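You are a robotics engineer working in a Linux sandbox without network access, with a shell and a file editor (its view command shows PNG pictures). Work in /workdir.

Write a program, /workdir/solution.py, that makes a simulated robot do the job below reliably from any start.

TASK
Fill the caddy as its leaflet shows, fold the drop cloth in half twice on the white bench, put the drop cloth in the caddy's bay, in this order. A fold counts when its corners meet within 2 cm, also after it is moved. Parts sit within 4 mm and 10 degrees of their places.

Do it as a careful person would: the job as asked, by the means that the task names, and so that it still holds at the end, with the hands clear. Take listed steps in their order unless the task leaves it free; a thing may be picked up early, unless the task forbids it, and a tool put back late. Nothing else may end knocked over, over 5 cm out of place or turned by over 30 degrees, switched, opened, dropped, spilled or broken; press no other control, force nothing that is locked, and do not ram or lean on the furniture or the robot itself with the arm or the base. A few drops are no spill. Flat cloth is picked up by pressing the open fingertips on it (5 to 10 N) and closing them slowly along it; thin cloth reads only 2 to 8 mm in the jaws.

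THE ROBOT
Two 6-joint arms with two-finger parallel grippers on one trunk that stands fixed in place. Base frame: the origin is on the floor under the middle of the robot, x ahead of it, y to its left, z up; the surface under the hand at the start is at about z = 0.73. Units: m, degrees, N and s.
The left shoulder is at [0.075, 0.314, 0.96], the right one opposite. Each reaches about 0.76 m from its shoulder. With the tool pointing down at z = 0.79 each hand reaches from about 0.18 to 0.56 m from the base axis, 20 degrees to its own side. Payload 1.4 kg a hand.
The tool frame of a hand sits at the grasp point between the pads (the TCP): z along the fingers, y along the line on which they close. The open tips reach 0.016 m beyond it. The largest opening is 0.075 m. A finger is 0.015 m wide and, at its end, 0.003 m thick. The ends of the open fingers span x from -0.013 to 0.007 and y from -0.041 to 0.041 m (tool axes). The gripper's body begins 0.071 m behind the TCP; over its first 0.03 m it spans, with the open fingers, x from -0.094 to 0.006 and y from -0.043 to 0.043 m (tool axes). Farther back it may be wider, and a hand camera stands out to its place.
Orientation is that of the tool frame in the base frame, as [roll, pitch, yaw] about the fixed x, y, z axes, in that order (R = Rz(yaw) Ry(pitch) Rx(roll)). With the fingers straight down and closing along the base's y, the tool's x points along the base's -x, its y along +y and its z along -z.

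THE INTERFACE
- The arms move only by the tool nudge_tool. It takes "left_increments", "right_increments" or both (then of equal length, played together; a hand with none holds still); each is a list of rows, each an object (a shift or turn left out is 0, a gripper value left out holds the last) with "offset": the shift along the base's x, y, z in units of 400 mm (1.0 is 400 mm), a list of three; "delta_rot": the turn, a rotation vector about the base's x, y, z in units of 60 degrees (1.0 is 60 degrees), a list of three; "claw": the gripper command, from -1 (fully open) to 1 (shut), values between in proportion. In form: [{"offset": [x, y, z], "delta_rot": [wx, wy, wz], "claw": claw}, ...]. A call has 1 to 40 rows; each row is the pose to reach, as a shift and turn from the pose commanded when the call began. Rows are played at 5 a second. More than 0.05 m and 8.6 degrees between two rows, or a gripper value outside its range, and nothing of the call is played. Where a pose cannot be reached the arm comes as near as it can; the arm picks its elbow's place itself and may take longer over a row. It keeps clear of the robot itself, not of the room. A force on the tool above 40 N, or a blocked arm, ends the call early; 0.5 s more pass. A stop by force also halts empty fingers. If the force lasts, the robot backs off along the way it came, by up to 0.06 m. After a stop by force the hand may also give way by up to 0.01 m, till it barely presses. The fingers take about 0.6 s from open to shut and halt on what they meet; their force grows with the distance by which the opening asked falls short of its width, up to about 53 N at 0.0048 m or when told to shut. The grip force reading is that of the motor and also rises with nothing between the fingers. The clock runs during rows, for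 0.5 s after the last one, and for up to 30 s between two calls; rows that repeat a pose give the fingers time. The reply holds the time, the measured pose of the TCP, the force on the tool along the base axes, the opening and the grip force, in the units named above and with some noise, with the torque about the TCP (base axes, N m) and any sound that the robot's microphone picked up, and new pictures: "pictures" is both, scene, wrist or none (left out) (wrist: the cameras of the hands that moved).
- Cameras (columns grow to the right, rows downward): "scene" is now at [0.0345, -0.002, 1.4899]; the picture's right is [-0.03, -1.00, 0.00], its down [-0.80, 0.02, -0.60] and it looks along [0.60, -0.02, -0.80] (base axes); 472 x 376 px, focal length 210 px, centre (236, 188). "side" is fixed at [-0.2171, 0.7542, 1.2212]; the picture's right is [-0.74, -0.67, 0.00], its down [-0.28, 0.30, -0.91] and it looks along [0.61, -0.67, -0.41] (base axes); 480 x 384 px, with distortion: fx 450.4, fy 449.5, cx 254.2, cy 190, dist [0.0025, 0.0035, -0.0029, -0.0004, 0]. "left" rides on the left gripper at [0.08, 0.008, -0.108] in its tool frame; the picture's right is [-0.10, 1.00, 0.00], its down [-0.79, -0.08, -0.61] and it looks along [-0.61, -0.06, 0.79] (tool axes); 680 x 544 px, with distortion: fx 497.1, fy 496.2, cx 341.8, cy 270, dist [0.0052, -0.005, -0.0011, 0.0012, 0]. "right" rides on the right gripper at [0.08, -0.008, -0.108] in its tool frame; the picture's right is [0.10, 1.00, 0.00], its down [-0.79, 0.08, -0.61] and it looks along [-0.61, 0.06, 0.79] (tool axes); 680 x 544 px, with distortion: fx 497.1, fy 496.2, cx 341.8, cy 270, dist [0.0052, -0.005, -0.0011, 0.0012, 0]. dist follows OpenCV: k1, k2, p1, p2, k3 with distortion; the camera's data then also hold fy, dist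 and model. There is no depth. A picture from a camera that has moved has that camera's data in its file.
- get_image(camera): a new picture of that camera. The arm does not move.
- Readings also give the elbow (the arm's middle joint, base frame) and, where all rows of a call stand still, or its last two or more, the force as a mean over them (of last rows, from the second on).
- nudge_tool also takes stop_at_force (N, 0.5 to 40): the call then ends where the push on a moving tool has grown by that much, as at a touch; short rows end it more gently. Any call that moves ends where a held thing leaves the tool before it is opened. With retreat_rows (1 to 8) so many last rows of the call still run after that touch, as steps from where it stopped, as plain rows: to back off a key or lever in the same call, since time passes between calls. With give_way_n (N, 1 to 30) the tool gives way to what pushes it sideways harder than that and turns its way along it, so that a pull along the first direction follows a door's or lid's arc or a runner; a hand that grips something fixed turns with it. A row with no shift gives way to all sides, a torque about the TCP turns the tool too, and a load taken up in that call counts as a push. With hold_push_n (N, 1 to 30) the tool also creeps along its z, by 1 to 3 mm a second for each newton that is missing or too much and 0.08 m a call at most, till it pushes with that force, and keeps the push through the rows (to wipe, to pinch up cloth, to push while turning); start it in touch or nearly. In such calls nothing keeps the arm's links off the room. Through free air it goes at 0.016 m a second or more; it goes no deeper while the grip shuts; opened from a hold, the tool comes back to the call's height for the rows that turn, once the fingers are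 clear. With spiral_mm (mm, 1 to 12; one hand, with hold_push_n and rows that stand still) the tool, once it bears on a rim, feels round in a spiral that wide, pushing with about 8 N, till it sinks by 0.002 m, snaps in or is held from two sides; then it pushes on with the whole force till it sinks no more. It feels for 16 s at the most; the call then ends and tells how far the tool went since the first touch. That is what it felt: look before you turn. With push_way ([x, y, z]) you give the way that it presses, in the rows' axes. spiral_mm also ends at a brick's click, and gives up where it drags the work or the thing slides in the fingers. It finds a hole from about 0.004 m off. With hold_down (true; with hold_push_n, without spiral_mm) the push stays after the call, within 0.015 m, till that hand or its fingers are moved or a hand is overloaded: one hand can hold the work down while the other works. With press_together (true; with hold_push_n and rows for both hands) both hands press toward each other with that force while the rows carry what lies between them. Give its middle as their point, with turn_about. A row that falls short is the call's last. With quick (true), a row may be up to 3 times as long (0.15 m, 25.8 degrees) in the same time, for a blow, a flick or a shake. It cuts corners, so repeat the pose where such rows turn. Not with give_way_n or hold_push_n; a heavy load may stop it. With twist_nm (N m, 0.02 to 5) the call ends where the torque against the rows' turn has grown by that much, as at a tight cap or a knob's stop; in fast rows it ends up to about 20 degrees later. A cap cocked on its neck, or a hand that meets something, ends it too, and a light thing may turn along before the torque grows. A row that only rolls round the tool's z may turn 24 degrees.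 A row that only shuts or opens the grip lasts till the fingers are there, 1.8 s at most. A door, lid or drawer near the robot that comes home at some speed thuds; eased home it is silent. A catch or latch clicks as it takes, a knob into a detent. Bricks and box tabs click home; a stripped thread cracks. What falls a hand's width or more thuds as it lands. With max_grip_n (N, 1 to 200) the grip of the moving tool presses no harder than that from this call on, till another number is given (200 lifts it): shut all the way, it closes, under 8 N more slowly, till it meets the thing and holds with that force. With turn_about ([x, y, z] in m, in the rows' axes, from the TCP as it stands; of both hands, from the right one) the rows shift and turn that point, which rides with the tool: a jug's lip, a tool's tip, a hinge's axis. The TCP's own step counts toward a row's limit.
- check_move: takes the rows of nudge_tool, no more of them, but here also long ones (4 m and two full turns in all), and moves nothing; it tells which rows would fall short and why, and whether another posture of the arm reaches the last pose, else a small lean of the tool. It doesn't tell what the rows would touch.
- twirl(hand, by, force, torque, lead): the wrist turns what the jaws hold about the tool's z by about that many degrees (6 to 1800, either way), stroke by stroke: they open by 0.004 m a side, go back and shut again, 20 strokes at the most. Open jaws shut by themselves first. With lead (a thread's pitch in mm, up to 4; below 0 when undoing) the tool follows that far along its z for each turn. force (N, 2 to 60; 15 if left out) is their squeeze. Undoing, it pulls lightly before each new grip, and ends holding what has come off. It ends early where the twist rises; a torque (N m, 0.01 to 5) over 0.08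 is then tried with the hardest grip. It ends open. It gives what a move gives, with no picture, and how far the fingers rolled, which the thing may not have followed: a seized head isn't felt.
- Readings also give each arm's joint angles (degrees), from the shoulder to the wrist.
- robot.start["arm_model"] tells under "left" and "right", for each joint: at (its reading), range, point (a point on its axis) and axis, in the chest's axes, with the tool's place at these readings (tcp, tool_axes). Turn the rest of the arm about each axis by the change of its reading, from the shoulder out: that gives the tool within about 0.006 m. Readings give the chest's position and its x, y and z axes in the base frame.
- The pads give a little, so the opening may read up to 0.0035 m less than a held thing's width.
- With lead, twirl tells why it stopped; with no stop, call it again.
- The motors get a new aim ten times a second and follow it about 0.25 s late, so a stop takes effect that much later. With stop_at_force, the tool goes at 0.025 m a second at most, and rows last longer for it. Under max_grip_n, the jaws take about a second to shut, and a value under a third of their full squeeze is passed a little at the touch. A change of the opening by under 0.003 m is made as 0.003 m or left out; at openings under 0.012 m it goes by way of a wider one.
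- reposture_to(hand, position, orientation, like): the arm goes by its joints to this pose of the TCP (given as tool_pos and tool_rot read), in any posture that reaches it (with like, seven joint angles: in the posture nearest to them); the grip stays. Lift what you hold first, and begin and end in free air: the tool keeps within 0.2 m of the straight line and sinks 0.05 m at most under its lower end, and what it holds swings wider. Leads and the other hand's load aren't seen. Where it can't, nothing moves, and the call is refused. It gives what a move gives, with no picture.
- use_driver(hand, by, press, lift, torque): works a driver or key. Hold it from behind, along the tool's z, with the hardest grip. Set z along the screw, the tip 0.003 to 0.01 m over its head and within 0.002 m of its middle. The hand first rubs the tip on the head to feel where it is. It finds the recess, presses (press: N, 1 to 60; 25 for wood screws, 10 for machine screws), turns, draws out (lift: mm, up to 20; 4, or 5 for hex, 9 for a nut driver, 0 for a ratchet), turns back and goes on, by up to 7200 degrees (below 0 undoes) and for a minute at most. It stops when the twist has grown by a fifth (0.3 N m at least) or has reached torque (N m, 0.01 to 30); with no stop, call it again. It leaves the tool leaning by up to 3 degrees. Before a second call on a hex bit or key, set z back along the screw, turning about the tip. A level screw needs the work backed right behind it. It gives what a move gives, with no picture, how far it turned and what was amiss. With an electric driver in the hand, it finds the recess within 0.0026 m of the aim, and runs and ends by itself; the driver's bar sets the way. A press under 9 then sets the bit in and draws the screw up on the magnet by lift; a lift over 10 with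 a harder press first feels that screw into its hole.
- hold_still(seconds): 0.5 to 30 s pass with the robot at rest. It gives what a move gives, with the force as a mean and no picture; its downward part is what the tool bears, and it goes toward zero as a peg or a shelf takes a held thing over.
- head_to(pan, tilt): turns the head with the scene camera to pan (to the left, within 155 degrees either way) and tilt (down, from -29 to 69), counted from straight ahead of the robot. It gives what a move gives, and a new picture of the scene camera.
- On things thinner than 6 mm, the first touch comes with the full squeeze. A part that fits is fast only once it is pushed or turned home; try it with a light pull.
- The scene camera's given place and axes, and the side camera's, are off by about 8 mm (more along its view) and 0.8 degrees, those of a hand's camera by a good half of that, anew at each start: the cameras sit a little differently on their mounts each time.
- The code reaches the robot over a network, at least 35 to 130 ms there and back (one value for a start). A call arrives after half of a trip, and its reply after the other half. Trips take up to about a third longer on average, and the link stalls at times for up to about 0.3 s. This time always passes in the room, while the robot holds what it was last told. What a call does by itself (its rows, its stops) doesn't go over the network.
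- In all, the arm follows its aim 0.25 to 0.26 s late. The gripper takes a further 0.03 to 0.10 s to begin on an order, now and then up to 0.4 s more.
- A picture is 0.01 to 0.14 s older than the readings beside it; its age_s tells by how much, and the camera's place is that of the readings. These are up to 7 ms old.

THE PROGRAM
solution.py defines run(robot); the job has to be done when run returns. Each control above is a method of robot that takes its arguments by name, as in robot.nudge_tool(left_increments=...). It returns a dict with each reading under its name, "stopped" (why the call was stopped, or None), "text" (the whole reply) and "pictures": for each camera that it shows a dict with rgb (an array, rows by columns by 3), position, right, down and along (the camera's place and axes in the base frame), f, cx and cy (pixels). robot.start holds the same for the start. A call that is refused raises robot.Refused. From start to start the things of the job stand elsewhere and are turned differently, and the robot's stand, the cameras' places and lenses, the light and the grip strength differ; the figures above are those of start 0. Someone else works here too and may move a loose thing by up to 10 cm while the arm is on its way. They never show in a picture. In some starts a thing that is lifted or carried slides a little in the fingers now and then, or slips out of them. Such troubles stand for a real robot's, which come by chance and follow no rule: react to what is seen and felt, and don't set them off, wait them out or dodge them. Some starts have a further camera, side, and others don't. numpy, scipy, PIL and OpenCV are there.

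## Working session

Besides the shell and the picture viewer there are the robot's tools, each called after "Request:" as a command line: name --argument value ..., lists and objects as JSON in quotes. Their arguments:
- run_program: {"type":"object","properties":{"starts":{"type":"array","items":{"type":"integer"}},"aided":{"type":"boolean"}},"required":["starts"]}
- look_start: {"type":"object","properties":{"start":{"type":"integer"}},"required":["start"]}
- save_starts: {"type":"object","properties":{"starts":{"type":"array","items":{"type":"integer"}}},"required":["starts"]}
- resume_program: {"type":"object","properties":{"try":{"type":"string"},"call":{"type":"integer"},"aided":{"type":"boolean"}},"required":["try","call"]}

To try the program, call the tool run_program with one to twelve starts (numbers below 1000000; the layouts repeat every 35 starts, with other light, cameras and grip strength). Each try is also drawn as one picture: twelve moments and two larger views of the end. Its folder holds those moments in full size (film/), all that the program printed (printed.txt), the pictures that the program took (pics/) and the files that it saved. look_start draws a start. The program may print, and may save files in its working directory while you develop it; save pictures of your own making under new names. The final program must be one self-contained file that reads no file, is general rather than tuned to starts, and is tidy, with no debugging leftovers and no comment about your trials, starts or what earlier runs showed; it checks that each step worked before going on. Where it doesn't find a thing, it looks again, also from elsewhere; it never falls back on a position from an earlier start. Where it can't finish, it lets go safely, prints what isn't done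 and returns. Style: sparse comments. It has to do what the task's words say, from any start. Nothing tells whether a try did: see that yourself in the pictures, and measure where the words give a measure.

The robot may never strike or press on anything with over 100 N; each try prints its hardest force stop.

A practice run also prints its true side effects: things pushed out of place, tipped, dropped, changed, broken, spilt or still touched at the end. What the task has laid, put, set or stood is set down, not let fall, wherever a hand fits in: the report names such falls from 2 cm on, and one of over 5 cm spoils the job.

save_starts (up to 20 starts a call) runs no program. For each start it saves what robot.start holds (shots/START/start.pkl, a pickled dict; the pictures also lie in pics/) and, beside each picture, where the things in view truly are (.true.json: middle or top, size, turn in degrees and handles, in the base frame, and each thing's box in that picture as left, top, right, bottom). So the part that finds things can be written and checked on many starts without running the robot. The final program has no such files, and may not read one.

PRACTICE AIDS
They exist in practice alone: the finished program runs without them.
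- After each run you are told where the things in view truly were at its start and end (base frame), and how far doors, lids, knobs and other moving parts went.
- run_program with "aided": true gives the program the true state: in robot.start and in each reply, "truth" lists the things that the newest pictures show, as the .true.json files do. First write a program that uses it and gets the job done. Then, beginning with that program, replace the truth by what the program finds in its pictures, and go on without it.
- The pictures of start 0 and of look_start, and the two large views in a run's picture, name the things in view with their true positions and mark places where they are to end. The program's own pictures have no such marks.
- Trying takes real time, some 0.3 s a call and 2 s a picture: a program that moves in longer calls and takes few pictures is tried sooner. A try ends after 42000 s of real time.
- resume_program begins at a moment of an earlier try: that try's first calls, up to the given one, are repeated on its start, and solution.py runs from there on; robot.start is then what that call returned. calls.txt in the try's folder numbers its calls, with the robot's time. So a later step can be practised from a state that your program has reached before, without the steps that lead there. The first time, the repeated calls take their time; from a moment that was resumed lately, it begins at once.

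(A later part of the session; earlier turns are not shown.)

```bash
cd /workdir; ls runs; tail -40 runs/006_start13/log.txt; cat runs/006_start13/printed.txt | tail -20
```

```text
002_start0
003_start0
003_start1
003_start7
004_start0
004_start1
005_start0
005_start1
005_start12
005_start13
005_start16
005_start2
005_start3
005_start4
005_start5
005_start6
005_start7
005_start9
006_start13
4 over left p [0.6257 0.2591 0.7551] pitch 19.7 F [1.2 0.2 1.3] w 0.0400 g 0.0 stop None
4 over right p [0.6217 0.0147 0.7583] pitch 38.2 F [ 9.   6.8 -2.4] w 0.0400 g 0.0 stop None
5 touch left p [0.626  0.2595 0.748 ] pitch 19.7 F [1.5 0.4 5.9] w 0.0400 g 0.1 stop None
5 touch right p [0.6275 0.0199 0.7578] pitch 39.9 F [-6.4 -4.3  2.4] w 0.0400 g 0.1 stop None
(array([[ 0.245,  0.277,  0.731],
       [ 0.247, -0.018,  0.731],
       [ 0.643, -0.016,  0.731],
       [ 0.644,  0.275,  0.731]]), 0.74, 0.99)
overdrive [-0.0325  0.0031 -0.0439] [ 0.0527  3.753   1.5648  2.2991 -0.0938  0.0562]
overdrive [-0.0316 -0.0161 -0.0486] [-0.1082  3.6012 -0.0498  5.7074  1.3079 -0.05  ]
8 pressed left p [0.6251 0.2588 0.7465] pitch 19.4 F [ 7.3 -1.5  9. ] w 0.0400 g 0.1 stop None
8 pressed right p [0.6193 0.0166 0.7445] pitch 37.4 F [6.6 5.3 6.1] w 0.0400 g 0.1 stop None
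9 closed left p [0.6255 0.2536 0.7461] pitch 19.5 F [ 5.9 -0.8  9.5] w 0.0027 g 18.9 stop None
9 closed right p [0.6192 0.0215 0.7446] pitch 37.8 F [3.9 3.6 4. ] w 0.0022 g 13.6 stop None
10 eased left p [0.6267 0.2542 0.7481] pitch 19.7 F [ 0.1 -0.4  4.5] w 0.0027 g 19.2 stop None
10 eased right p [0.6214 0.0236 0.7481] pitch 38.4 F [-0.2 -0.1  0.5] w 0.0022 g 13.8 stop None
(array([[ 0.249,  0.278,  0.731],
       [ 0.252, -0.019,  0.731],
       [ 0.636,  0.015,  0.733],
       [ 0.643,  0.255,  0.731]]), 0.746, 0.97)
13 lifted left p [0.6105 0.2562 0.7891] pitch 19.5 F [10.8 -2.1 -2.1] w 0.0027 g 18.6 stop None
13 lifted right p [0.61   0.0242 0.8017] pitch 39.0 F [10.2  5.8 -2.1] w 0.0022 g 13.4 stop None
(array([[ 0.249,  0.277,  0.731],
       [ 0.254, -0.02 ,  0.731],
       [ 0.623,  0.017,  0.785],
       [ 0.628,  0.248,  0.756]]), 0.796, 0.93)
Traceback (most recent call last):
  File "solution.py", line 987, in run
    {6: lambda: fold_test(w, .04, .005, 'hold'), 13: lambda: fold_test(w, .04, .005, 6), 9: lambda: fold_test(w, .04, -.01, 6), 12: lambda: brush_test(w)}[START]()
    ~~~~~~~~~~~~~~~~~~~~~~~~~~~~~~~~~~~~~~~~~~~~~~~~~~~~~~~~~~~~~~~~~~~~~~~~~~~~~~~~~~~~~~~~~~~~~~~~~~~~~~~~~~~~~~~~~~~~~~~~~~~~~~~~~~~~~~~~~~~~~~~~~~~~~~~~~~~~~^^
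  File "solution.py", line 987, in <lambda>
    {6: lambda: fold_test(w, .04, .005, 'hold'), 13: lambda: fold_test(w, .04, .005, 6), 9: lambda: fold_test(w, .04, -.01, 6), 12: lambda: brush_test(w)}[START]()
                                                             ~~~~~~~~~^^^^^^^^^^^^^^^^^
  File "solution.py", line 962, in fold_test
    w.move({a: a.line([pose(a, t) for t in ts]) for a in w.arms}, .4, pictures='wrist'); note(w, 'arc'); log(corners_now(w))
               ~~~~~~^^^^^^^^^^^^^^^^^^^^^^^^^^
  File "solution.py", line 146, in line
    raise Trouble(f'the {self.name} hand cannot reach')
<run_path>.Trouble: the left hand cannot reach

ERR
```

```bash
cd /workdir; wc -l src/*.py dev/*.py; cat src/a_base.py src/b_arm.py
```

```text
   96 src/a_base.py
  188 src/b_arm.py
  183 src/c_view.py
  185 src/d_marks.py
  111 src/e_world.py
  115 src/f_hands.py
   51 dev/lib.py
   10 dev/mkstates.py
   55 dev/rec.py
    9 dev/show_sv.py
   25 dev/t_cal.py
   15 dev/t_sv.py
    6 dev/x1.py
   56 dev/x2.py
 1105 total
"""Fill the paint caddy, fold the drop cloth twice and lay it in the caddy's bay."""
import cv2
import numpy as np
from numpy import cos, pi, radians, sin
from numpy.linalg import norm
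from scipy import ndimage
from scipy.optimize import least_squares
from scipy.spatial.transform import Rotation

BENCH = 0.73
EAST, NORTH, UP = np.eye(3)
OPEN = 0.075


class Trouble(Exception):
    """A step could not be done."""


# ---------------------------------------------------------------- geometry

def turn(vector):
    return Rotation.from_rotvec(vector).as_matrix()


def turn_of(matrix):
    return Rotation.from_matrix(matrix).as_rotvec()


def about(axis, angle):
    angle = np.asarray(angle)[..., None, None]
    cross = np.cross(np.eye(3), axis)
    return np.eye(3) + sin(angle) * cross + (1 - cos(angle)) * (cross @ cross)


def unit(v):
    return v / np.maximum(norm(v, axis=-1, keepdims=True), 1e-12)


def level(angle):
    """Horizontal unit vectors."""
    return np.stack([cos(angle), sin(angle), np.zeros_like(angle)], -1)


def bearing(v):
    return np.arctan2(v[..., 1], v[..., 0])


def wrap(angle):
    return (angle + pi) % (2 * pi) - pi


def at_height(point, z):
    return np.array([point[0], point[1], z])


def hand_frame(heading, pitch):
    """Fingers down, then leaning forward by pitch towards heading."""
    return about(UP, heading) @ about(NORTH, pi - pitch)


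# -------------------------------------------------------------- kinematics

SHOULDER, UPPER_ARM, FOREARM, WRIST = np.array([[0.02, 0, 0.96], [0, 0, 0.264], [0.245, 0, 0.06], [0.074, 0, 0]])
TOOL_OFFSET = np.array([0.044, 0, 0.1663])
TOOL_AT_ZERO = about(NORTH, pi / 2)
JOINT_LOW = radians([-140, -88, -72, -88, -88, -118])
JOINT_HIGH = radians([140, 118, 85, 88, 88, 118])


def forward(base, q):
    """TCP, tool axes, and a point and an axis for each joint; for one or many postures."""
    q = np.moveaxis(q, -1, 0)
    swing = about(UP, q[0])
    upper, fore, wrist = (swing @ about(NORTH, angle) for angle in np.cumsum(q[1:4], 0))
    R = wrist @ about(UP, q[4]) @ about(EAST, q[5]) @ TOOL_AT_ZERO
    zero = np.zeros_like(R[..., 0])
    points = base + np.cumsum([zero, swing @ SHOULDER, upper @ UPPER_ARM, fore @ FOREARM, wrist @ WRIST, zero], 0)
    axes = np.array([swing[..., 2], swing[..., 1], swing[..., 1], swing[..., 1], wrist[..., 2], R[..., 2]])
    return points[5] + R @ TOOL_OFFSET, R, points, axes


def inverse(base, p, R):
    """Joint angles for one or many tool poses; NaN where the arm is too short."""
    centre = p - R @ TOOL_OFFSET - base
    swing = bearing(centre)
    M = about(UP, -swing) @ R @ TOOL_AT_ZERO.T
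    dip = np.arctan2(-M[..., 2, 0], M[..., 0, 0])
    r = np.hypot(centre[..., 0], centre[..., 1]) - SHOULDER[0] - WRIST[0] * cos(dip)
    z = centre[..., 2] - SHOULDER[2] + WRIST[0] * sin(dip)
    upper, fore = norm(UPPER_ARM), norm(FOREARM)
    with np.errstate(invalid='ignore'):
        bend = np.arccos((r * r + z * z - upper ** 2 - fore ** 2) / (2 * upper * fore))
    lift = np.arctan2(r, z) - np.arctan2(fore * sin(bend), upper + fore * cos(bend))
    elbow = bend - np.arctan2(FOREARM[0], FOREARM[2])
    return np.stack([swing, lift, elbow, dip - lift - elbow, np.arcsin(np.clip(M[..., 1, 0], -1, 1)),
                     np.arctan2(-M[..., 1, 2], M[..., 1, 1])], -1)


class Arm:
    """One arm: its calibration, and commands that lead each joint by its friction lag."""

    def __init__(self, name, start):
        self.name = name
        self.side = 1 if name == 'left' else -1
        self.base = np.array([0.06, 0.3 * self.side, 0])
        self.offsets, self.shift = np.zeros(6), np.zeros(3)
        self.read(start)
        self.aim = self.q.copy()
        self.opening = OPEN
        self.lag = np.stack([np.zeros(6), radians([0.25, 1.1, 0.8, 0.6, 0.7, 0.7])], 1)
        self.lag_cov = np.tile(np.diag(radians([0.3, 0.25]) ** 2), (6, 1, 1))
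        camera = start['pictures'][name]
        p, R = forward(self.base, self.q)[:2]
        self.eye = R.T @ (camera['position'] - p), R.T @ camera_axes(camera)

    def read(self, reply):
        R = Rotation.from_euler('xyz', reply[self.name + '_tool_rot'], degrees=True).as_matrix()
        q = inverse(self.base, np.array(reply[self.name + '_tool_pos']), R)
        self.q = self.q if np.isnan(q).any() else q
        self.width = reply[self.name + '_width']
        self.force = np.array(reply[self.name + '_contact_force'])

    def pose(self, q=None):
        p, R = forward(self.base, (self.q if q is None else q) + self.offsets)[:2]
        return p + self.shift, R

    def joints(self, p, R):
        return inverse(self.base, p - self.shift, R) - self.offsets

    def slack(self, p, R):
        """How far the joints stay from their limits, in radians; negative out of reach."""
        q = self.joints(p, R)
        return np.nan_to_num(np.minimum(q - JOINT_LOW, JOINT_HIGH - q).min(-1), nan=-1)

    def line(self, poses, start=None):
        """Joint path along straight lines through the poses."""
        q = self.q if start is None else start
        path, (p0, R0) = [q[None]], self.pose(q)
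        for p, R in poses:
            w = turn_of(R @ R0.T)
            t = np.linspace(0, 1, 2 + int(max(norm(p - p0) / 0.01, norm(w) / 0.04)))[1:, None]
            path.append(self.joints(p0 + t * (p - p0), turn(t * w) @ R0))
            p0, R0 = p, R
        path = np.vstack(path)
        if np.isnan(path).any():
            raise Trouble(f'the {self.name} hand cannot reach')
        return path

    def arc(self, pose, start=None):
        """Joint path that turns all joints evenly."""
        q, goal = self.q if start is None else start, self.joints(*pose)
        if np.isnan(goal).any():
            raise Trouble(f'the {self.name} hand cannot reach')
        return np.linspace(q, goal, 2 + int(np.abs(goal - q).max() / 0.03))

    def effort(self, path):
        """Progress along a joint path, in rows at full speed."""
        p, R = forward(self.base, path)[:2]
        shifts, turns = norm(np.diff(p, axis=0), axis=1), norm(turn_of(R[1:] @ R[:-1].mT), axis=1)
        return np.r_[0, np.cumsum(np.maximum(shifts / 0.04, turns / 0.125) + 1e-6)]

    def lead(self, path):
        """Commands that drag the joints along the path."""
        middle, half = self.lag.T
        aims, aim, q = [], self.aim, self.q
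        for goal in path:
            moving = np.abs(goal - q) > 0.08 * half + radians(0.02)
            aim = np.where(moving, goal + middle + half * np.sign(goal - q), aim)
            q = np.where(moving, goal, q)
            aims.append(np.clip(aim, JOINT_LOW, JOINT_HIGH))
        return aims

    def learn(self, before, aims):
        """Update each joint's dead band from the lag that is left after a free move."""
        middle, half = self.lag.T
        q, way = before, np.zeros(6)
        for aim in aims:
            dragged = np.clip(q, aim - middle - half, aim - middle + half)
            way = np.where(np.abs(dragged - q) > 1e-4, np.sign(dragged - q), way)
            q = dragged
        for j in np.flatnonzero(way):
            h = np.array([1, way[j]])
            travel = min(np.abs(self.q - before).max(), 0.5)
            cov = self.lag_cov[j] + np.diag(radians([0.3, 0.15]) ** 2) * (travel + 0.02)
            gain = cov @ h / (h @ cov @ h + radians(0.15) ** 2)
            self.lag[j] += gain * (self.aim[j] - self.q[j] - h @ self.lag[j])
            self.lag_cov[j] = cov - np.outer(gain, h @ cov)
        self.lag[:, 1] = np.clip(self.lag[:, 1], radians(0.1), radians(2))
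        self.lag[:, 0] = np.clip(self.lag[:, 0], *(self.aim - self.q + np.outer([-1.2, 1.2], self.lag[:, 1])))

    def forget_aim(self):
        """The robot has reset its command to about where the arm is."""
        self.aim = self.q.copy()
        self.lag[:, 0] = 0
        self.lag_cov[:] = np.diag(radians([0.6, 0.1]) ** 2)


def camera_axes(picture):
    u, _, vt = np.linalg.svd(np.c_[picture['right'], picture['down'], picture['along']])
    return u @ vt


class Body:
    """Plays joint paths on the robot."""

    def __init__(self, robot):
        self.robot = robot
        self.left, self.right = self.arms = Arm('left', robot.start), Arm('right', robot.start)
        self.reply = robot.start

    def call(self, control, **arguments):
        self.reply = getattr(self.robot, control)(**arguments)
        for arm in self.arms:
            arm.read(self.reply)
        return self.reply

    def send(self, aims, openings=None, **options):
        """One call through the commanded joint angles; steps that are too long are split."""
        poses = {arm: [forward(arm.base, q)[:2] for q in [arm.aim, *aims[arm]]] for arm in aims}
        count = len(next(iter(aims.values())))
        widths = {arm: np.r_[arm.opening, np.broadcast_to((openings or {}).get(arm, arm.opening), count)] for arm in aims}
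        rows = {arm: [] for arm in aims}
        for i in range(count):
            steps = {arm: (way[i + 1][0] - way[i][0], turn_of(way[i + 1][1] @ way[i][1].T)) for arm, way in poses.items()}
            parts = 1 + int(max(max(norm(d) / 0.049, norm(w) / 0.147) for d, w in steps.values()))
            for arm, (d, w) in steps.items():
                p, R = poses[arm][i]
                rows[arm] += [(p + t * d, turn(t * w) @ R, widths[arm][i + 1]) for t in np.arange(1, parts + 1) / parts]
        origin = {arm: poses[arm][0] for arm in aims}
        total = len(next(iter(rows.values())))
        for first in range(0, total, 40):
            arguments = dict(options)
            if first + 40 < total:
                arguments.pop('pictures', None)
            for arm in aims:
                p0, R0 = origin[arm]
                arguments[arm.name + '_increments'] = [
                    {'offset': ((p - p0) / 0.4).tolist(), 'delta_rot': (turn_of(R @ R0.T) * 3 / pi).tolist(),
                     'claw': float(np.clip(1 - 2 * width / OPEN, -1, 1))} for p, R, width in rows[arm][first:first + 40]]
                origin[arm] = rows[arm][first:first + 40][-1][:2]
            reply = self.call('nudge_tool', **arguments)
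            short = [arm for arm in aims if reply['stopped'] or f'{arm.name} hand out of reach' in reply['text']]
            for arm in aims:
                arm.aim, arm.opening = aims[arm][-1], widths[arm][-1]
            for arm in short:
                arm.forget_aim()
            if short:
                return False
        return True

    def move(self, paths, speed=1.0, openings=None, free=True, rest=0, **options):
        """Run joint paths together, easing in and out. False if the robot stopped short."""
        efforts = {arm: arm.effort(path) for arm, path in paths.items()}
        length = max(effort[-1] for effort in efforts.values()) / speed
        pace = [1.0]
        while sum(pace) < length:
            i = np.arange(len(pace) + 1)
            pace = np.minimum(1, np.minimum(0.5 * (i + 1), 0.25 * 2.0 ** i[::-1]))
        t = np.r_[np.cumsum(pace) / sum(pace), np.ones(rest)]
        before = {arm: arm.q for arm in paths}
        aims = {arm: arm.lead(np.stack([np.interp(t * efforts[arm][-1], efforts[arm], joint) for joint in path.T], 1))
                for arm, path in paths.items()}
        done = self.send(aims, openings, **options)
        if done and free:
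            for arm in paths:
                arm.learn(before[arm], aims[arm])
        return done

    def reach(self, goals, within=0.002, tries=3, speed=0.5, **options):
        """Straight to the goal poses, then correct what is left."""
        for _ in range(tries):
            if not self.move({arm: arm.line([pose]) for arm, pose in goals.items()}, speed, **options):
                return False
            goals = {arm: (p, R) for arm, (p, R) in goals.items()
                     if norm(arm.pose()[0] - p) > within or norm(turn_of(arm.pose()[1] @ R.T)) > 10 * within}
            if not goals:
                break
        return True

    def grip(self, openings, rows=1, **options):
        """Change the openings evenly over some rows while the arms stand still."""
        ramps = {arm: np.linspace(min(arm.opening, arm.width) if width < arm.width else arm.width, width, rows + 1)[1:]
                 for arm, width in openings.items()}
        return self.send({arm: [arm.aim] * rows for arm in openings}, ramps, **options)
```

View /workdir/runs/006_start13/film.png

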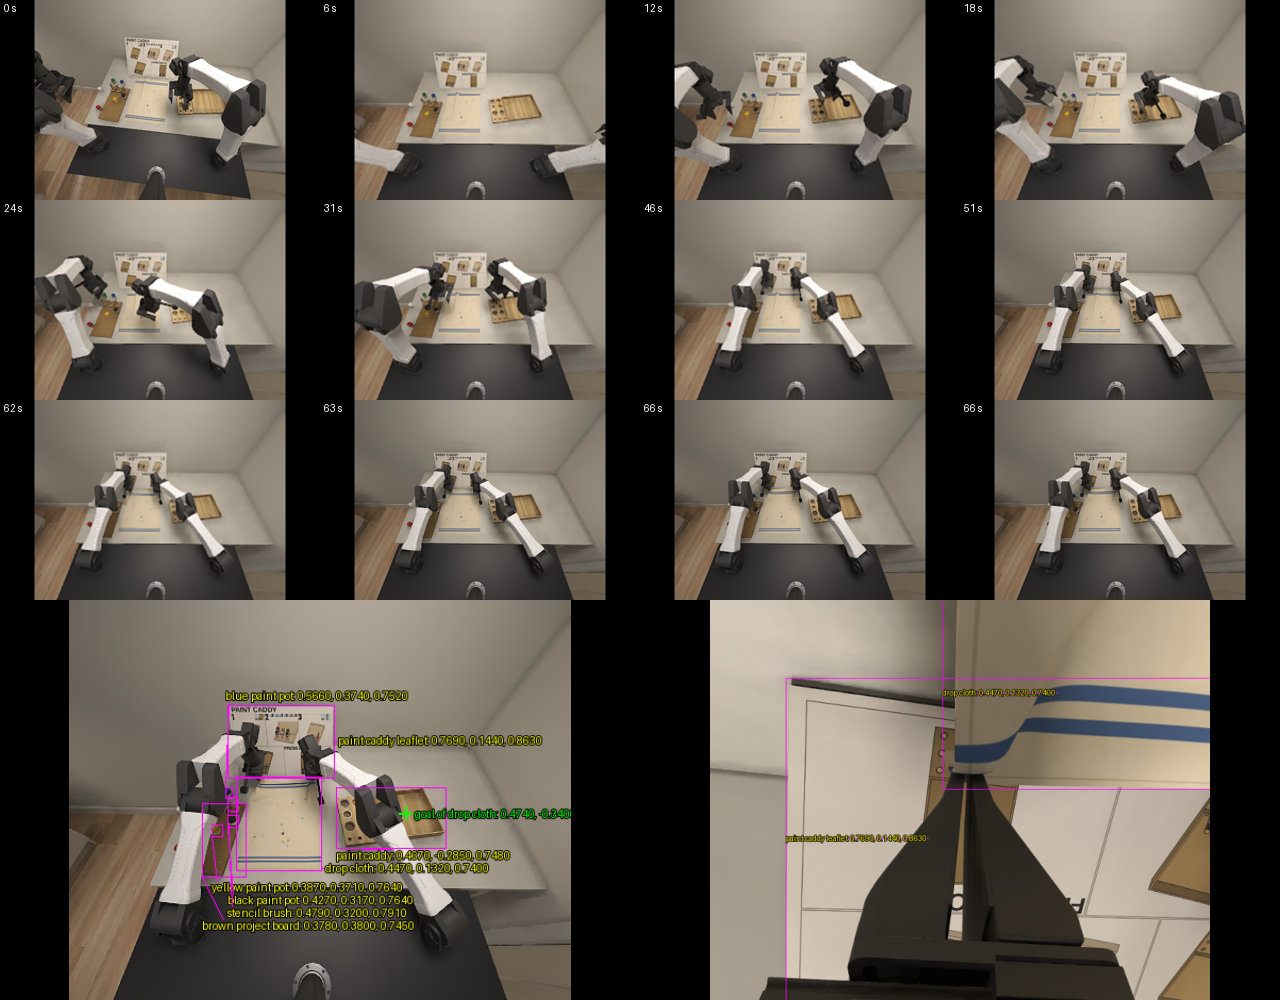

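```bash
cd /workdir; cat src/c_view.py src/d_marks.py
```

```text
# ------------------------------------------------------------------ vision

# Outline of a finger in the hand camera's view: x, y beyond the pad's face, z (tool axes).
FINGER = np.array([[6.6, 23.6, -52], [6.6, 7.55, -13.6], [6.5, 2.7, 14.3], [5.9, 0, 13.7],
                   [-4.4, 0, 13.7], [-17, 0, -0.4], [-56.6, 2.7, -43.9]]) / 1000


def finger_outlines(width):
    return [(FINGER + [0, width / 2, 0]) * [1, side, 1] for side in (1, -1)]


class Edges:
    """Contour samples: points, tangents, and the colour step from left to right of each."""

    def __init__(self, points, tangents, step):
        self.points = np.reshape(points, (-1, 3))
        self.tangents = np.broadcast_to(tangents, self.points.shape)
        self.steps = np.broadcast_to(np.asarray(step, float), self.points.shape)

    @staticmethod
    def join(parts):
        return Edges(*(np.vstack([getattr(e, name) for e in parts]) for name in ('points', 'tangents', 'steps')))

    @staticmethod
    def line(a, b, count, step):
        a, b = np.array(a, float), np.array(b, float)
        return Edges(a + np.outer((np.arange(count) + 1) / (count + 1), b - a), unit(b - a), step)

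    @staticmethod
    def circle(centre, radius, count, step):
        a = np.arange(count) * 2 * pi / count
        return Edges(centre + radius * level(a), level(a + pi / 2), step)

    def moved(self, p, R):
        return Edges(self.points @ R.T + p, self.tangents @ R.T, self.steps)

    def __getitem__(self, index):
        return Edges(self.points[index], self.tangents[index], self.steps[index])


class View:
    """An undistorted picture with the pose of its camera."""

    def __init__(self, picture, arm=None, q=None):
        self.focal = np.array([picture['f'], picture.get('fy', picture['f'])])
        self.centre = np.array([picture['cx'], picture['cy']], float)
        lens = np.vstack([np.c_[np.diag(self.focal), self.centre], [0, 0, 1]])
        rgb = cv2.undistort(np.asarray(picture['rgb']), lens, np.array(picture.get('dist', np.zeros(5)), float))
        self.image = cv2.GaussianBlur(rgb.astype(np.float32), (0, 0), 0.7)
        self.hidden = np.ones(rgb.shape[:2], np.uint8)
        self.hidden[4:-4, 4:-4] = 0
        self.p, self.R = np.array(picture['position'], float), camera_axes(picture)
        self.arm, self.blurs = arm, {}
        if arm:
            self.q, self.width, self.play = arm.q if q is None else q, arm.width, np.zeros(6)
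            self.place()

    def tool(self):
        return self.arm.pose(self.q + self.play)

    def place(self):
        p, R = self.tool()
        self.p, self.R = p + R @ self.arm.eye[0], R @ self.arm.eye[1]

    def hide_gripper(self):
        p, R = self.tool()
        self.hidden[430:] = 1
        for outline in finger_outlines(self.width):
            uv = self.project(np.vstack([outline, outline[0] - [0.04, 0, 0]]) @ R.T + p)
            polygon = [uv.round().astype(np.int32)]
            cv2.fillPoly(self.hidden, polygon, 1)
            cv2.polylines(self.hidden, polygon, True, 1, 7)
        return self

    def project(self, points):
        c = (points - self.p) @ self.R
        return c[..., :2] / np.maximum(c[..., 2:], 1e-3) * self.focal + self.centre

    def ray(self, uv):
        xy = (np.asarray(uv) - self.centre) / self.focal
        return np.concatenate([xy, np.ones_like(xy[..., :1])], -1) @ self.R.T

    def on_plane(self, uv, z):
        ray = self.ray(uv)
        return self.p + ray * (z - self.p[2]) / np.minimum(ray[..., 2:], -1e-3)

    def sample(self, uv, image=None):
        """Picture values at pixel positions, and whether these can be seen."""
        at = np.clip(uv, -9, 9999).astype(np.float32).reshape(-1, uv.shape[-2], 2)
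        values = cv2.remap(self.image if image is None else image, at, None, cv2.INTER_LINEAR)
        seen = cv2.remap(self.hidden, at, None, cv2.INTER_NEAREST, borderValue=1) == 0
        return values.reshape(uv.shape[:-1] + values.shape[2:]), seen.reshape(uv.shape[:-1])

    def normals(self, edges):
        uv = self.project(edges.points)
        along = unit(self.project(edges.points + 1e-4 * edges.tangents) - uv)
        return uv, along[:, ::-1] * [-1, 1]

    def match(self, edges, reach):
        """The strongest fitting colour step near each sample: pixel, normal, found, visible."""
        uv, normal = self.normals(edges)
        s = np.arange(-reach - 1.5, reach + 1.6, 0.5)
        colours, seen = self.sample(uv[:, None] + normal[:, None] * s[:, None])
        profile = np.einsum('nsc,nc->ns', colours, unit(edges.steps))
        slope = (profile[:, 4:] - profile[:, :-4]) * (seen[:, 4:] & seen[:, :-4])
        s = s[2:-2]
        size = norm(edges.steps, axis=1)[:, None]
        peaks = (slope[:, 1:-1] >= slope[:, :-2]) & (slope[:, 1:-1] > slope[:, 2:])
        merit = np.minimum(slope, 0.3 * size) * (1 - 0.5 * (s / s[-1]) ** 2) + 0.05 * slope
        k = 1 + (merit[:, 1:-1] * peaks).argmax(1)
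        i = np.arange(len(k))
        a, b, c = slope[i, k - 1], slope[i, k], slope[i, k + 1]
        offset = s[k] + 0.25 * np.clip((a - c) / np.minimum(a - 2 * b + c, -1e-6), -2, 2)
        visible = seen[:, seen.shape[1] // 2]
        found = visible & peaks[i, k - 1] & (b > np.maximum(0.1 * size[:, 0], 2.5)) & seen[i, k] & seen[i, k + 4]
        return uv + normal * offset[:, None], normal, found, visible

    def misfit(self, points, pixels, normal):
        """Distances from matched edges in pixels, and their gradients by the points."""
        c = (points - self.p) @ self.R
        scaled = normal * self.focal / c[:, 2:]
        gradient = np.c_[scaled, -(scaled * c[:, :2]).sum(1) / c[:, 2]] @ self.R.T
        return ((self.project(points) - pixels) * normal).sum(1), gradient

    def contrast(self, uv, normal, steps, gap):
        """How well each colour step shows between two points gap pixels to either side; 0 where hidden."""
        if gap not in self.blurs:
            self.blurs[gap] = cv2.GaussianBlur(self.image, (0, 0), gap / 2)
        (a, left), (b, right) = (self.sample(uv + side * gap * normal, self.blurs[gap]) for side in (-1, 1))
        weights = (steps / (0.5 * (steps ** 2).sum(-1, keepdims=True))).astype(np.float32)
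        return np.clip(np.einsum('...c,...c', b - a, weights), -0.5, 1) * (left & right)

    def support(self, edges, shifts, gap):
        """How many samples of the contour show when it is shifted in space."""
        return self.contrast(self.project(edges.points + shifts[:, None]), self.normals(edges)[1], edges.steps, gap).sum(1)


def grid(reach, step):
    """Level offsets on a square grid."""
    x = np.arange(-int(reach / step), int(reach / step) + 1) * step
    return np.stack([*np.meshgrid(x, x), np.zeros((len(x), len(x)))], -1).reshape(-1, 3)


def twist_jacobian(points, gradient, centre):
    """Derivatives by a turn about centre and by a shift of the points."""
    return np.c_[np.cross(points - centre, gradient), gradient]


def robust_step(residual, jacobian, scale, state, spread):
    """One Gauss-Newton step with Cauchy weights and a Gaussian prior round zero."""
    weight = 1 / (1 + (residual / scale) ** 2) / (2 * scale) ** 2
    normal = jacobian.T @ (jacobian * weight[:, None]) + np.diag(1 / spread ** 2)
    return -np.linalg.solve(normal, jacobian.T @ (weight * residual) + state / spread ** 2)


def fit_camera(view, edges, reaches, turn_spread, shift_spread):
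    """Move the camera till the edges fit. Gives the numbers of fitting and of visible samples."""
    state, spread = np.zeros(6), np.repeat([turn_spread, shift_spread], 3)
    for reach in reaches:
        pixels, normal, found, visible = view.match(edges, reach)
        for _ in range(3):
            residual, gradient = view.misfit(edges.points[found], pixels[found], normal[found])
            step = robust_step(residual, -twist_jacobian(edges.points[found], gradient, view.p), reach / 4, state, spread)
            state += step
            view.R, view.p = turn(step[:3]) @ view.R, view.p + step[3:]
    return (np.abs(residual) < 1).sum(), visible.sum()


def calibrate_eye(arm, pictures):
    """Find the hand camera's mount from the outline of the open fingers."""
    view = View(pictures[0])
    view.image = np.sort([View(picture).image for picture in pictures], 0)[-2]
    view.hidden[436:] = 1
    view.p, view.R = arm.eye
    parts = []
    for side, outline in zip((1, -1), finger_outlines(arm.width)):
        parts += [Edges.line(a, b, count, [50 * side] * 3) for a, b, count in zip(outline, outline[1:], (14, 8, 3, 4, 8, 12))]
    fitting, visible = fit_camera(view, Edges.join(parts), (30, 20, 12, 8, 5, 3, 2, 2), 0.007, 0.005)
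    if fitting > 0.6 * visible:
        arm.eye = view.p, view.R
    return fitting > 0.6 * visible


# --------------------------------------------------- caddy, board and cloth

PAINTS = {'red': (170, 40, 35), 'yellow': (215, 170, 40), 'green': (45, 115, 55),
          'blue': (45, 65, 135), 'white': (225, 220, 200), 'black': (45, 42, 38)}
WHITE, WOOD, BROWN, SHADE, CREAM, STRIPE = np.array(
    [(195, 190, 175), (205, 170, 100), (135, 97, 55), (70, 52, 28), (225, 210, 165), (85, 115, 145)], float)


def box_outline(eye, low, high, step, spacing=0.012):
    """Level edges of the outline of a box, as seen from eye."""
    corners = np.array([[low[0], low[1]], [high[0], low[1]], [high[0], high[1]], [low[0], high[1]]])
    parts = []
    for a, b in zip(corners, np.roll(corners, -1, 0)):
        z = low[2] if (eye[:2] - a) @ [b[1] - a[1], a[0] - b[0]] > 0 else high[2]
        parts.append(Edges.line([*a, z], [*b, z], int(norm(b - a) / spacing), step))
    return parts


class Landmark:
    """Something of known shape that lies flat on the bench at x, y and yaw."""

    def __init__(self, place):
        self.place = np.array(place, float)
        self.prior = self.place.copy()

    @property
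    def frame(self):
        return at_height(self.place, BENCH), about(UP, self.place[2])

    def world(self, local):
        p, R = self.frame
        return np.asarray(local) @ R.T + p

    def local(self, points):
        p, R = self.frame
        return (points - p) @ R

    def edges(self, view):
        return self.shape(self.local(view.p)).moved(*self.frame)


class Caddy(Landmark):
    TOP, RIM, FLOOR = 0.024, 0.036, 0.006
    HOLES = {colour: (-0.075 + 0.052 * (i % 3), -0.107 - 0.052 * (i // 3), 0.024) for i, colour in enumerate(PAINTS)}
    HOLES.update({i: (0.083, -0.095 - 0.038 * i, 0.024) for i in range(3)})

    def shape(self, eye):
        parts = [Edges.circle(hole, 0.0195, 20, WOOD - PAINTS[name]) if name in PAINTS else
                 Edges.circle(hole, 0.007, 8, WOOD - SHADE) for name, hole in self.HOLES.items()]
        block = box_outline(eye, (-0.104, -0.188, 0), (0.104, -0.078, self.TOP), WHITE - 0.85 * WOOD)
        bay = box_outline(eye, (-0.105, -0.078, 0), (0.105, 0.188, self.RIM), WHITE - 0.85 * WOOD)
        return Edges.join(parts + block[:2] + block[3:] + bay[1:])


class Board(Landmark):
    TOP, BLOCKS = 0.012, (-0.052, 0, 0.052)

    def shape(self, eye):
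        parts = box_outline(eye, (-0.075, -0.145, 0), (0.075, 0.145, self.TOP), WHITE - BROWN, 0.01)
        for x in self.BLOCKS:
            parts += box_outline(eye, (x - 0.015, 0.0905, 0.03), (x + 0.015, 0.1205, 0.03), (-30, -28, -20), 0.009)
        return Edges.join(parts)


class Sheet(Landmark):
    """The cloth while it lies open."""
    HALF = np.array([0.1995, 0.1472])

    def shape(self, eye):
        x, y = self.HALF
        far = eye[2] > 0.6
        parts = box_outline(eye, (-x, -y, 0.001), (x, y, 0.001), (-20, 0, 20), 0.03 if far else 0.015)
        stripes = [(0.0276, 0.048)] if far else [(0.0276, 0.034), (0.0416, 0.048)]
        step = (60, 35, -10) if far else CREAM - STRIPE
        for outer, inner in stripes:
            for low, high in ((x - inner, x - outer), (outer - x, inner - x)):
                sides = box_outline(eye, (low, -y, 0.0015), (high, y, 0.0015), step, 0.01 if far else 0.024)
                ends = [Edges([(low + high) / 2, end * y, 0.0015], -end * EAST, step) for end in (-1, 1)]
                parts += sides + ends * 3
        return Edges.join(parts)


def sweep(mark, views, reach, step, yaws, gap):
    """For each yaw the best score and place on a grid round the landmark, best first."""
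    shifts, places = grid(reach, step), []
    for yaw in yaws:
        trial = type(mark)(mark.place + [0, 0, yaw])
        score = sum(view.support(trial.edges(view), shifts, gap) for view in views)
        places.append((score.max(), type(mark)(trial.place + shifts[score.argmax()])))
    return sorted(places, key=lambda found: -found[0])


def find_landmark(guess, view, yaws):
    """Search the head camera's picture. Gives the landmark and the share of its outline that fits."""
    rough = sweep(guess, [view], 0.21, 0.01, yaws, 2.5)[:6]
    score, mark = max((sweep(mark, [view], 0.015, 0.003, radians(np.arange(-4, 5)), 1.5)[0] for _, mark in rough),
                      key=lambda found: found[0])
    return mark, score / len(mark.edges(view).points)


def adjust(sightings, arms, landmarks, scale):
    """Fit the arms' calibrations and the landmarks' places to all matched edges together."""
    views = list({id(s[0]): s[0] for s in sightings}.values())
    blocks = [(arm, 'offsets', radians([3] * 6)) for arm in arms] + [(arm, 'shift', [0.012] * 3) for arm in arms]
    blocks += [(mark, 'place', [0.015, 0.015, 0.03]) for mark in landmarks]
    blocks += [(view, 'play', radians([0.15] * 6)) for view in views]
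    spread = np.concatenate([block[2] for block in blocks])
    ends = np.cumsum([len(block[2]) for block in blocks])
    at = {(id(owner), name): slice(end - len(size), end) for (owner, name, size), end in zip(blocks, ends)}
    for _ in range(3):
        residuals, jacobians = [], []
        for view, mark, local, pixels, normal in sightings:
            points = mark.world(local)
            residual, gradient = view.misfit(points, pixels, normal)
            _, _, origins, axes = forward(view.arm.base, view.q + view.play + view.arm.offsets)
            by_joint = np.stack([-np.cross(points - view.arm.shift - o, gradient) @ a for o, a in zip(origins, axes)], 1)
            J = np.zeros((len(points), len(spread)))
            J[:, at[id(view.arm), 'offsets']] = J[:, at[id(view), 'play']] = by_joint
            J[:, at[id(view.arm), 'shift']] = -gradient
            J[:, at[id(mark), 'place']] = twist_jacobian(points, gradient, mark.frame[0])[:, [3, 4, 2]]
            residuals.append(residual)
            jacobians.append(J)
        state = np.concatenate([getattr(owner, name) - (owner.prior if name == 'place' else 0) for owner, name, _ in blocks])
        step = robust_step(np.concatenate(residuals), np.vstack(jacobians), scale, state, spread)
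        for owner, name, _ in blocks:
            setattr(owner, name, getattr(owner, name) + step[at[id(owner), name]])
        for view in views:
            view.place()


def lock_on(view, mark, reach):
    """Turn the camera to where the landmark is in its picture. Gives the number of fitting samples."""
    view.place()
    edges, p, R = mark.edges(view), view.p, view.R
    shifts, results = grid(reach, 5)[:, :2], []
    for roll in (0, -0.05, 0.05) if reach > 40 else (0,):
        view.p, view.R = p, R @ about(UP, roll)
        uv, normal = view.normals(edges)
        shift = shifts[view.contrast(uv + shifts[:, None], normal, edges.steps, 6).sum(1).argmax()] / view.focal
        view.R = view.R @ turn([shift[1], -shift[0], 0])
        results.append((*fit_camera(view, edges, (12, 8, 5, 3, 2), 0.015, 0.006), view.p, view.R))
    fitting, visible, view.p, view.R = max(results, key=lambda result: result[0])
    return fitting if fitting > max(0.45 * visible, 30) else 0


def calibrate_arm(arm, views, mark):
    """Lock on from several seed pictures; keep the calibration that explains the most. Gives that number."""
    def restore(offsets, shift, place, plays):
        arm.offsets, arm.shift, mark.place = offsets, shift, place
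        for view, view.play in zip(views, plays):
            view.place()

    def state():
        return arm.offsets, arm.shift, mark.place, [view.play for view in views]

    blank, results = state(), [(0, state())]
    strength = {view: lock_on(view, mark, 90) for view in views}
    order = sorted(views, key=lambda view: -strength[view])
    for seed in order[:4]:
        restore(*blank)
        sightings = []
        for view in [seed] + [view for view in order if view is not seed]:
            if lock_on(view, mark, 35 if sightings else 90):
                sightings += sight(view, [mark])
                adjust(sightings, [arm], [mark], 1.0)
                restore(*state())
        for reach in (5, 3) if sightings else ():
            adjust([s for view in views for s in sight(view, [mark], reach)] or sightings, [arm], [mark], reach / 4)
        results.append((sum(len(s[2]) for view in views for s in sight(view, [mark], 1.5)), state()))
    count, best = max(results, key=lambda result: result[0])
    restore(*best)
    return count


def sight(view, marks, reach=2):
    sightings = []
    for mark in marks:
        edges = mark.edges(view)
        pixels, normal, found, _ = view.match(edges, reach)
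        found &= norm(edges.points - view.p, axis=1) < 0.6
        if found.sum() > 10:
            sightings.append((view, mark, mark.local(edges.points[found]), pixels[found], normal[found]))
    return sightings
```

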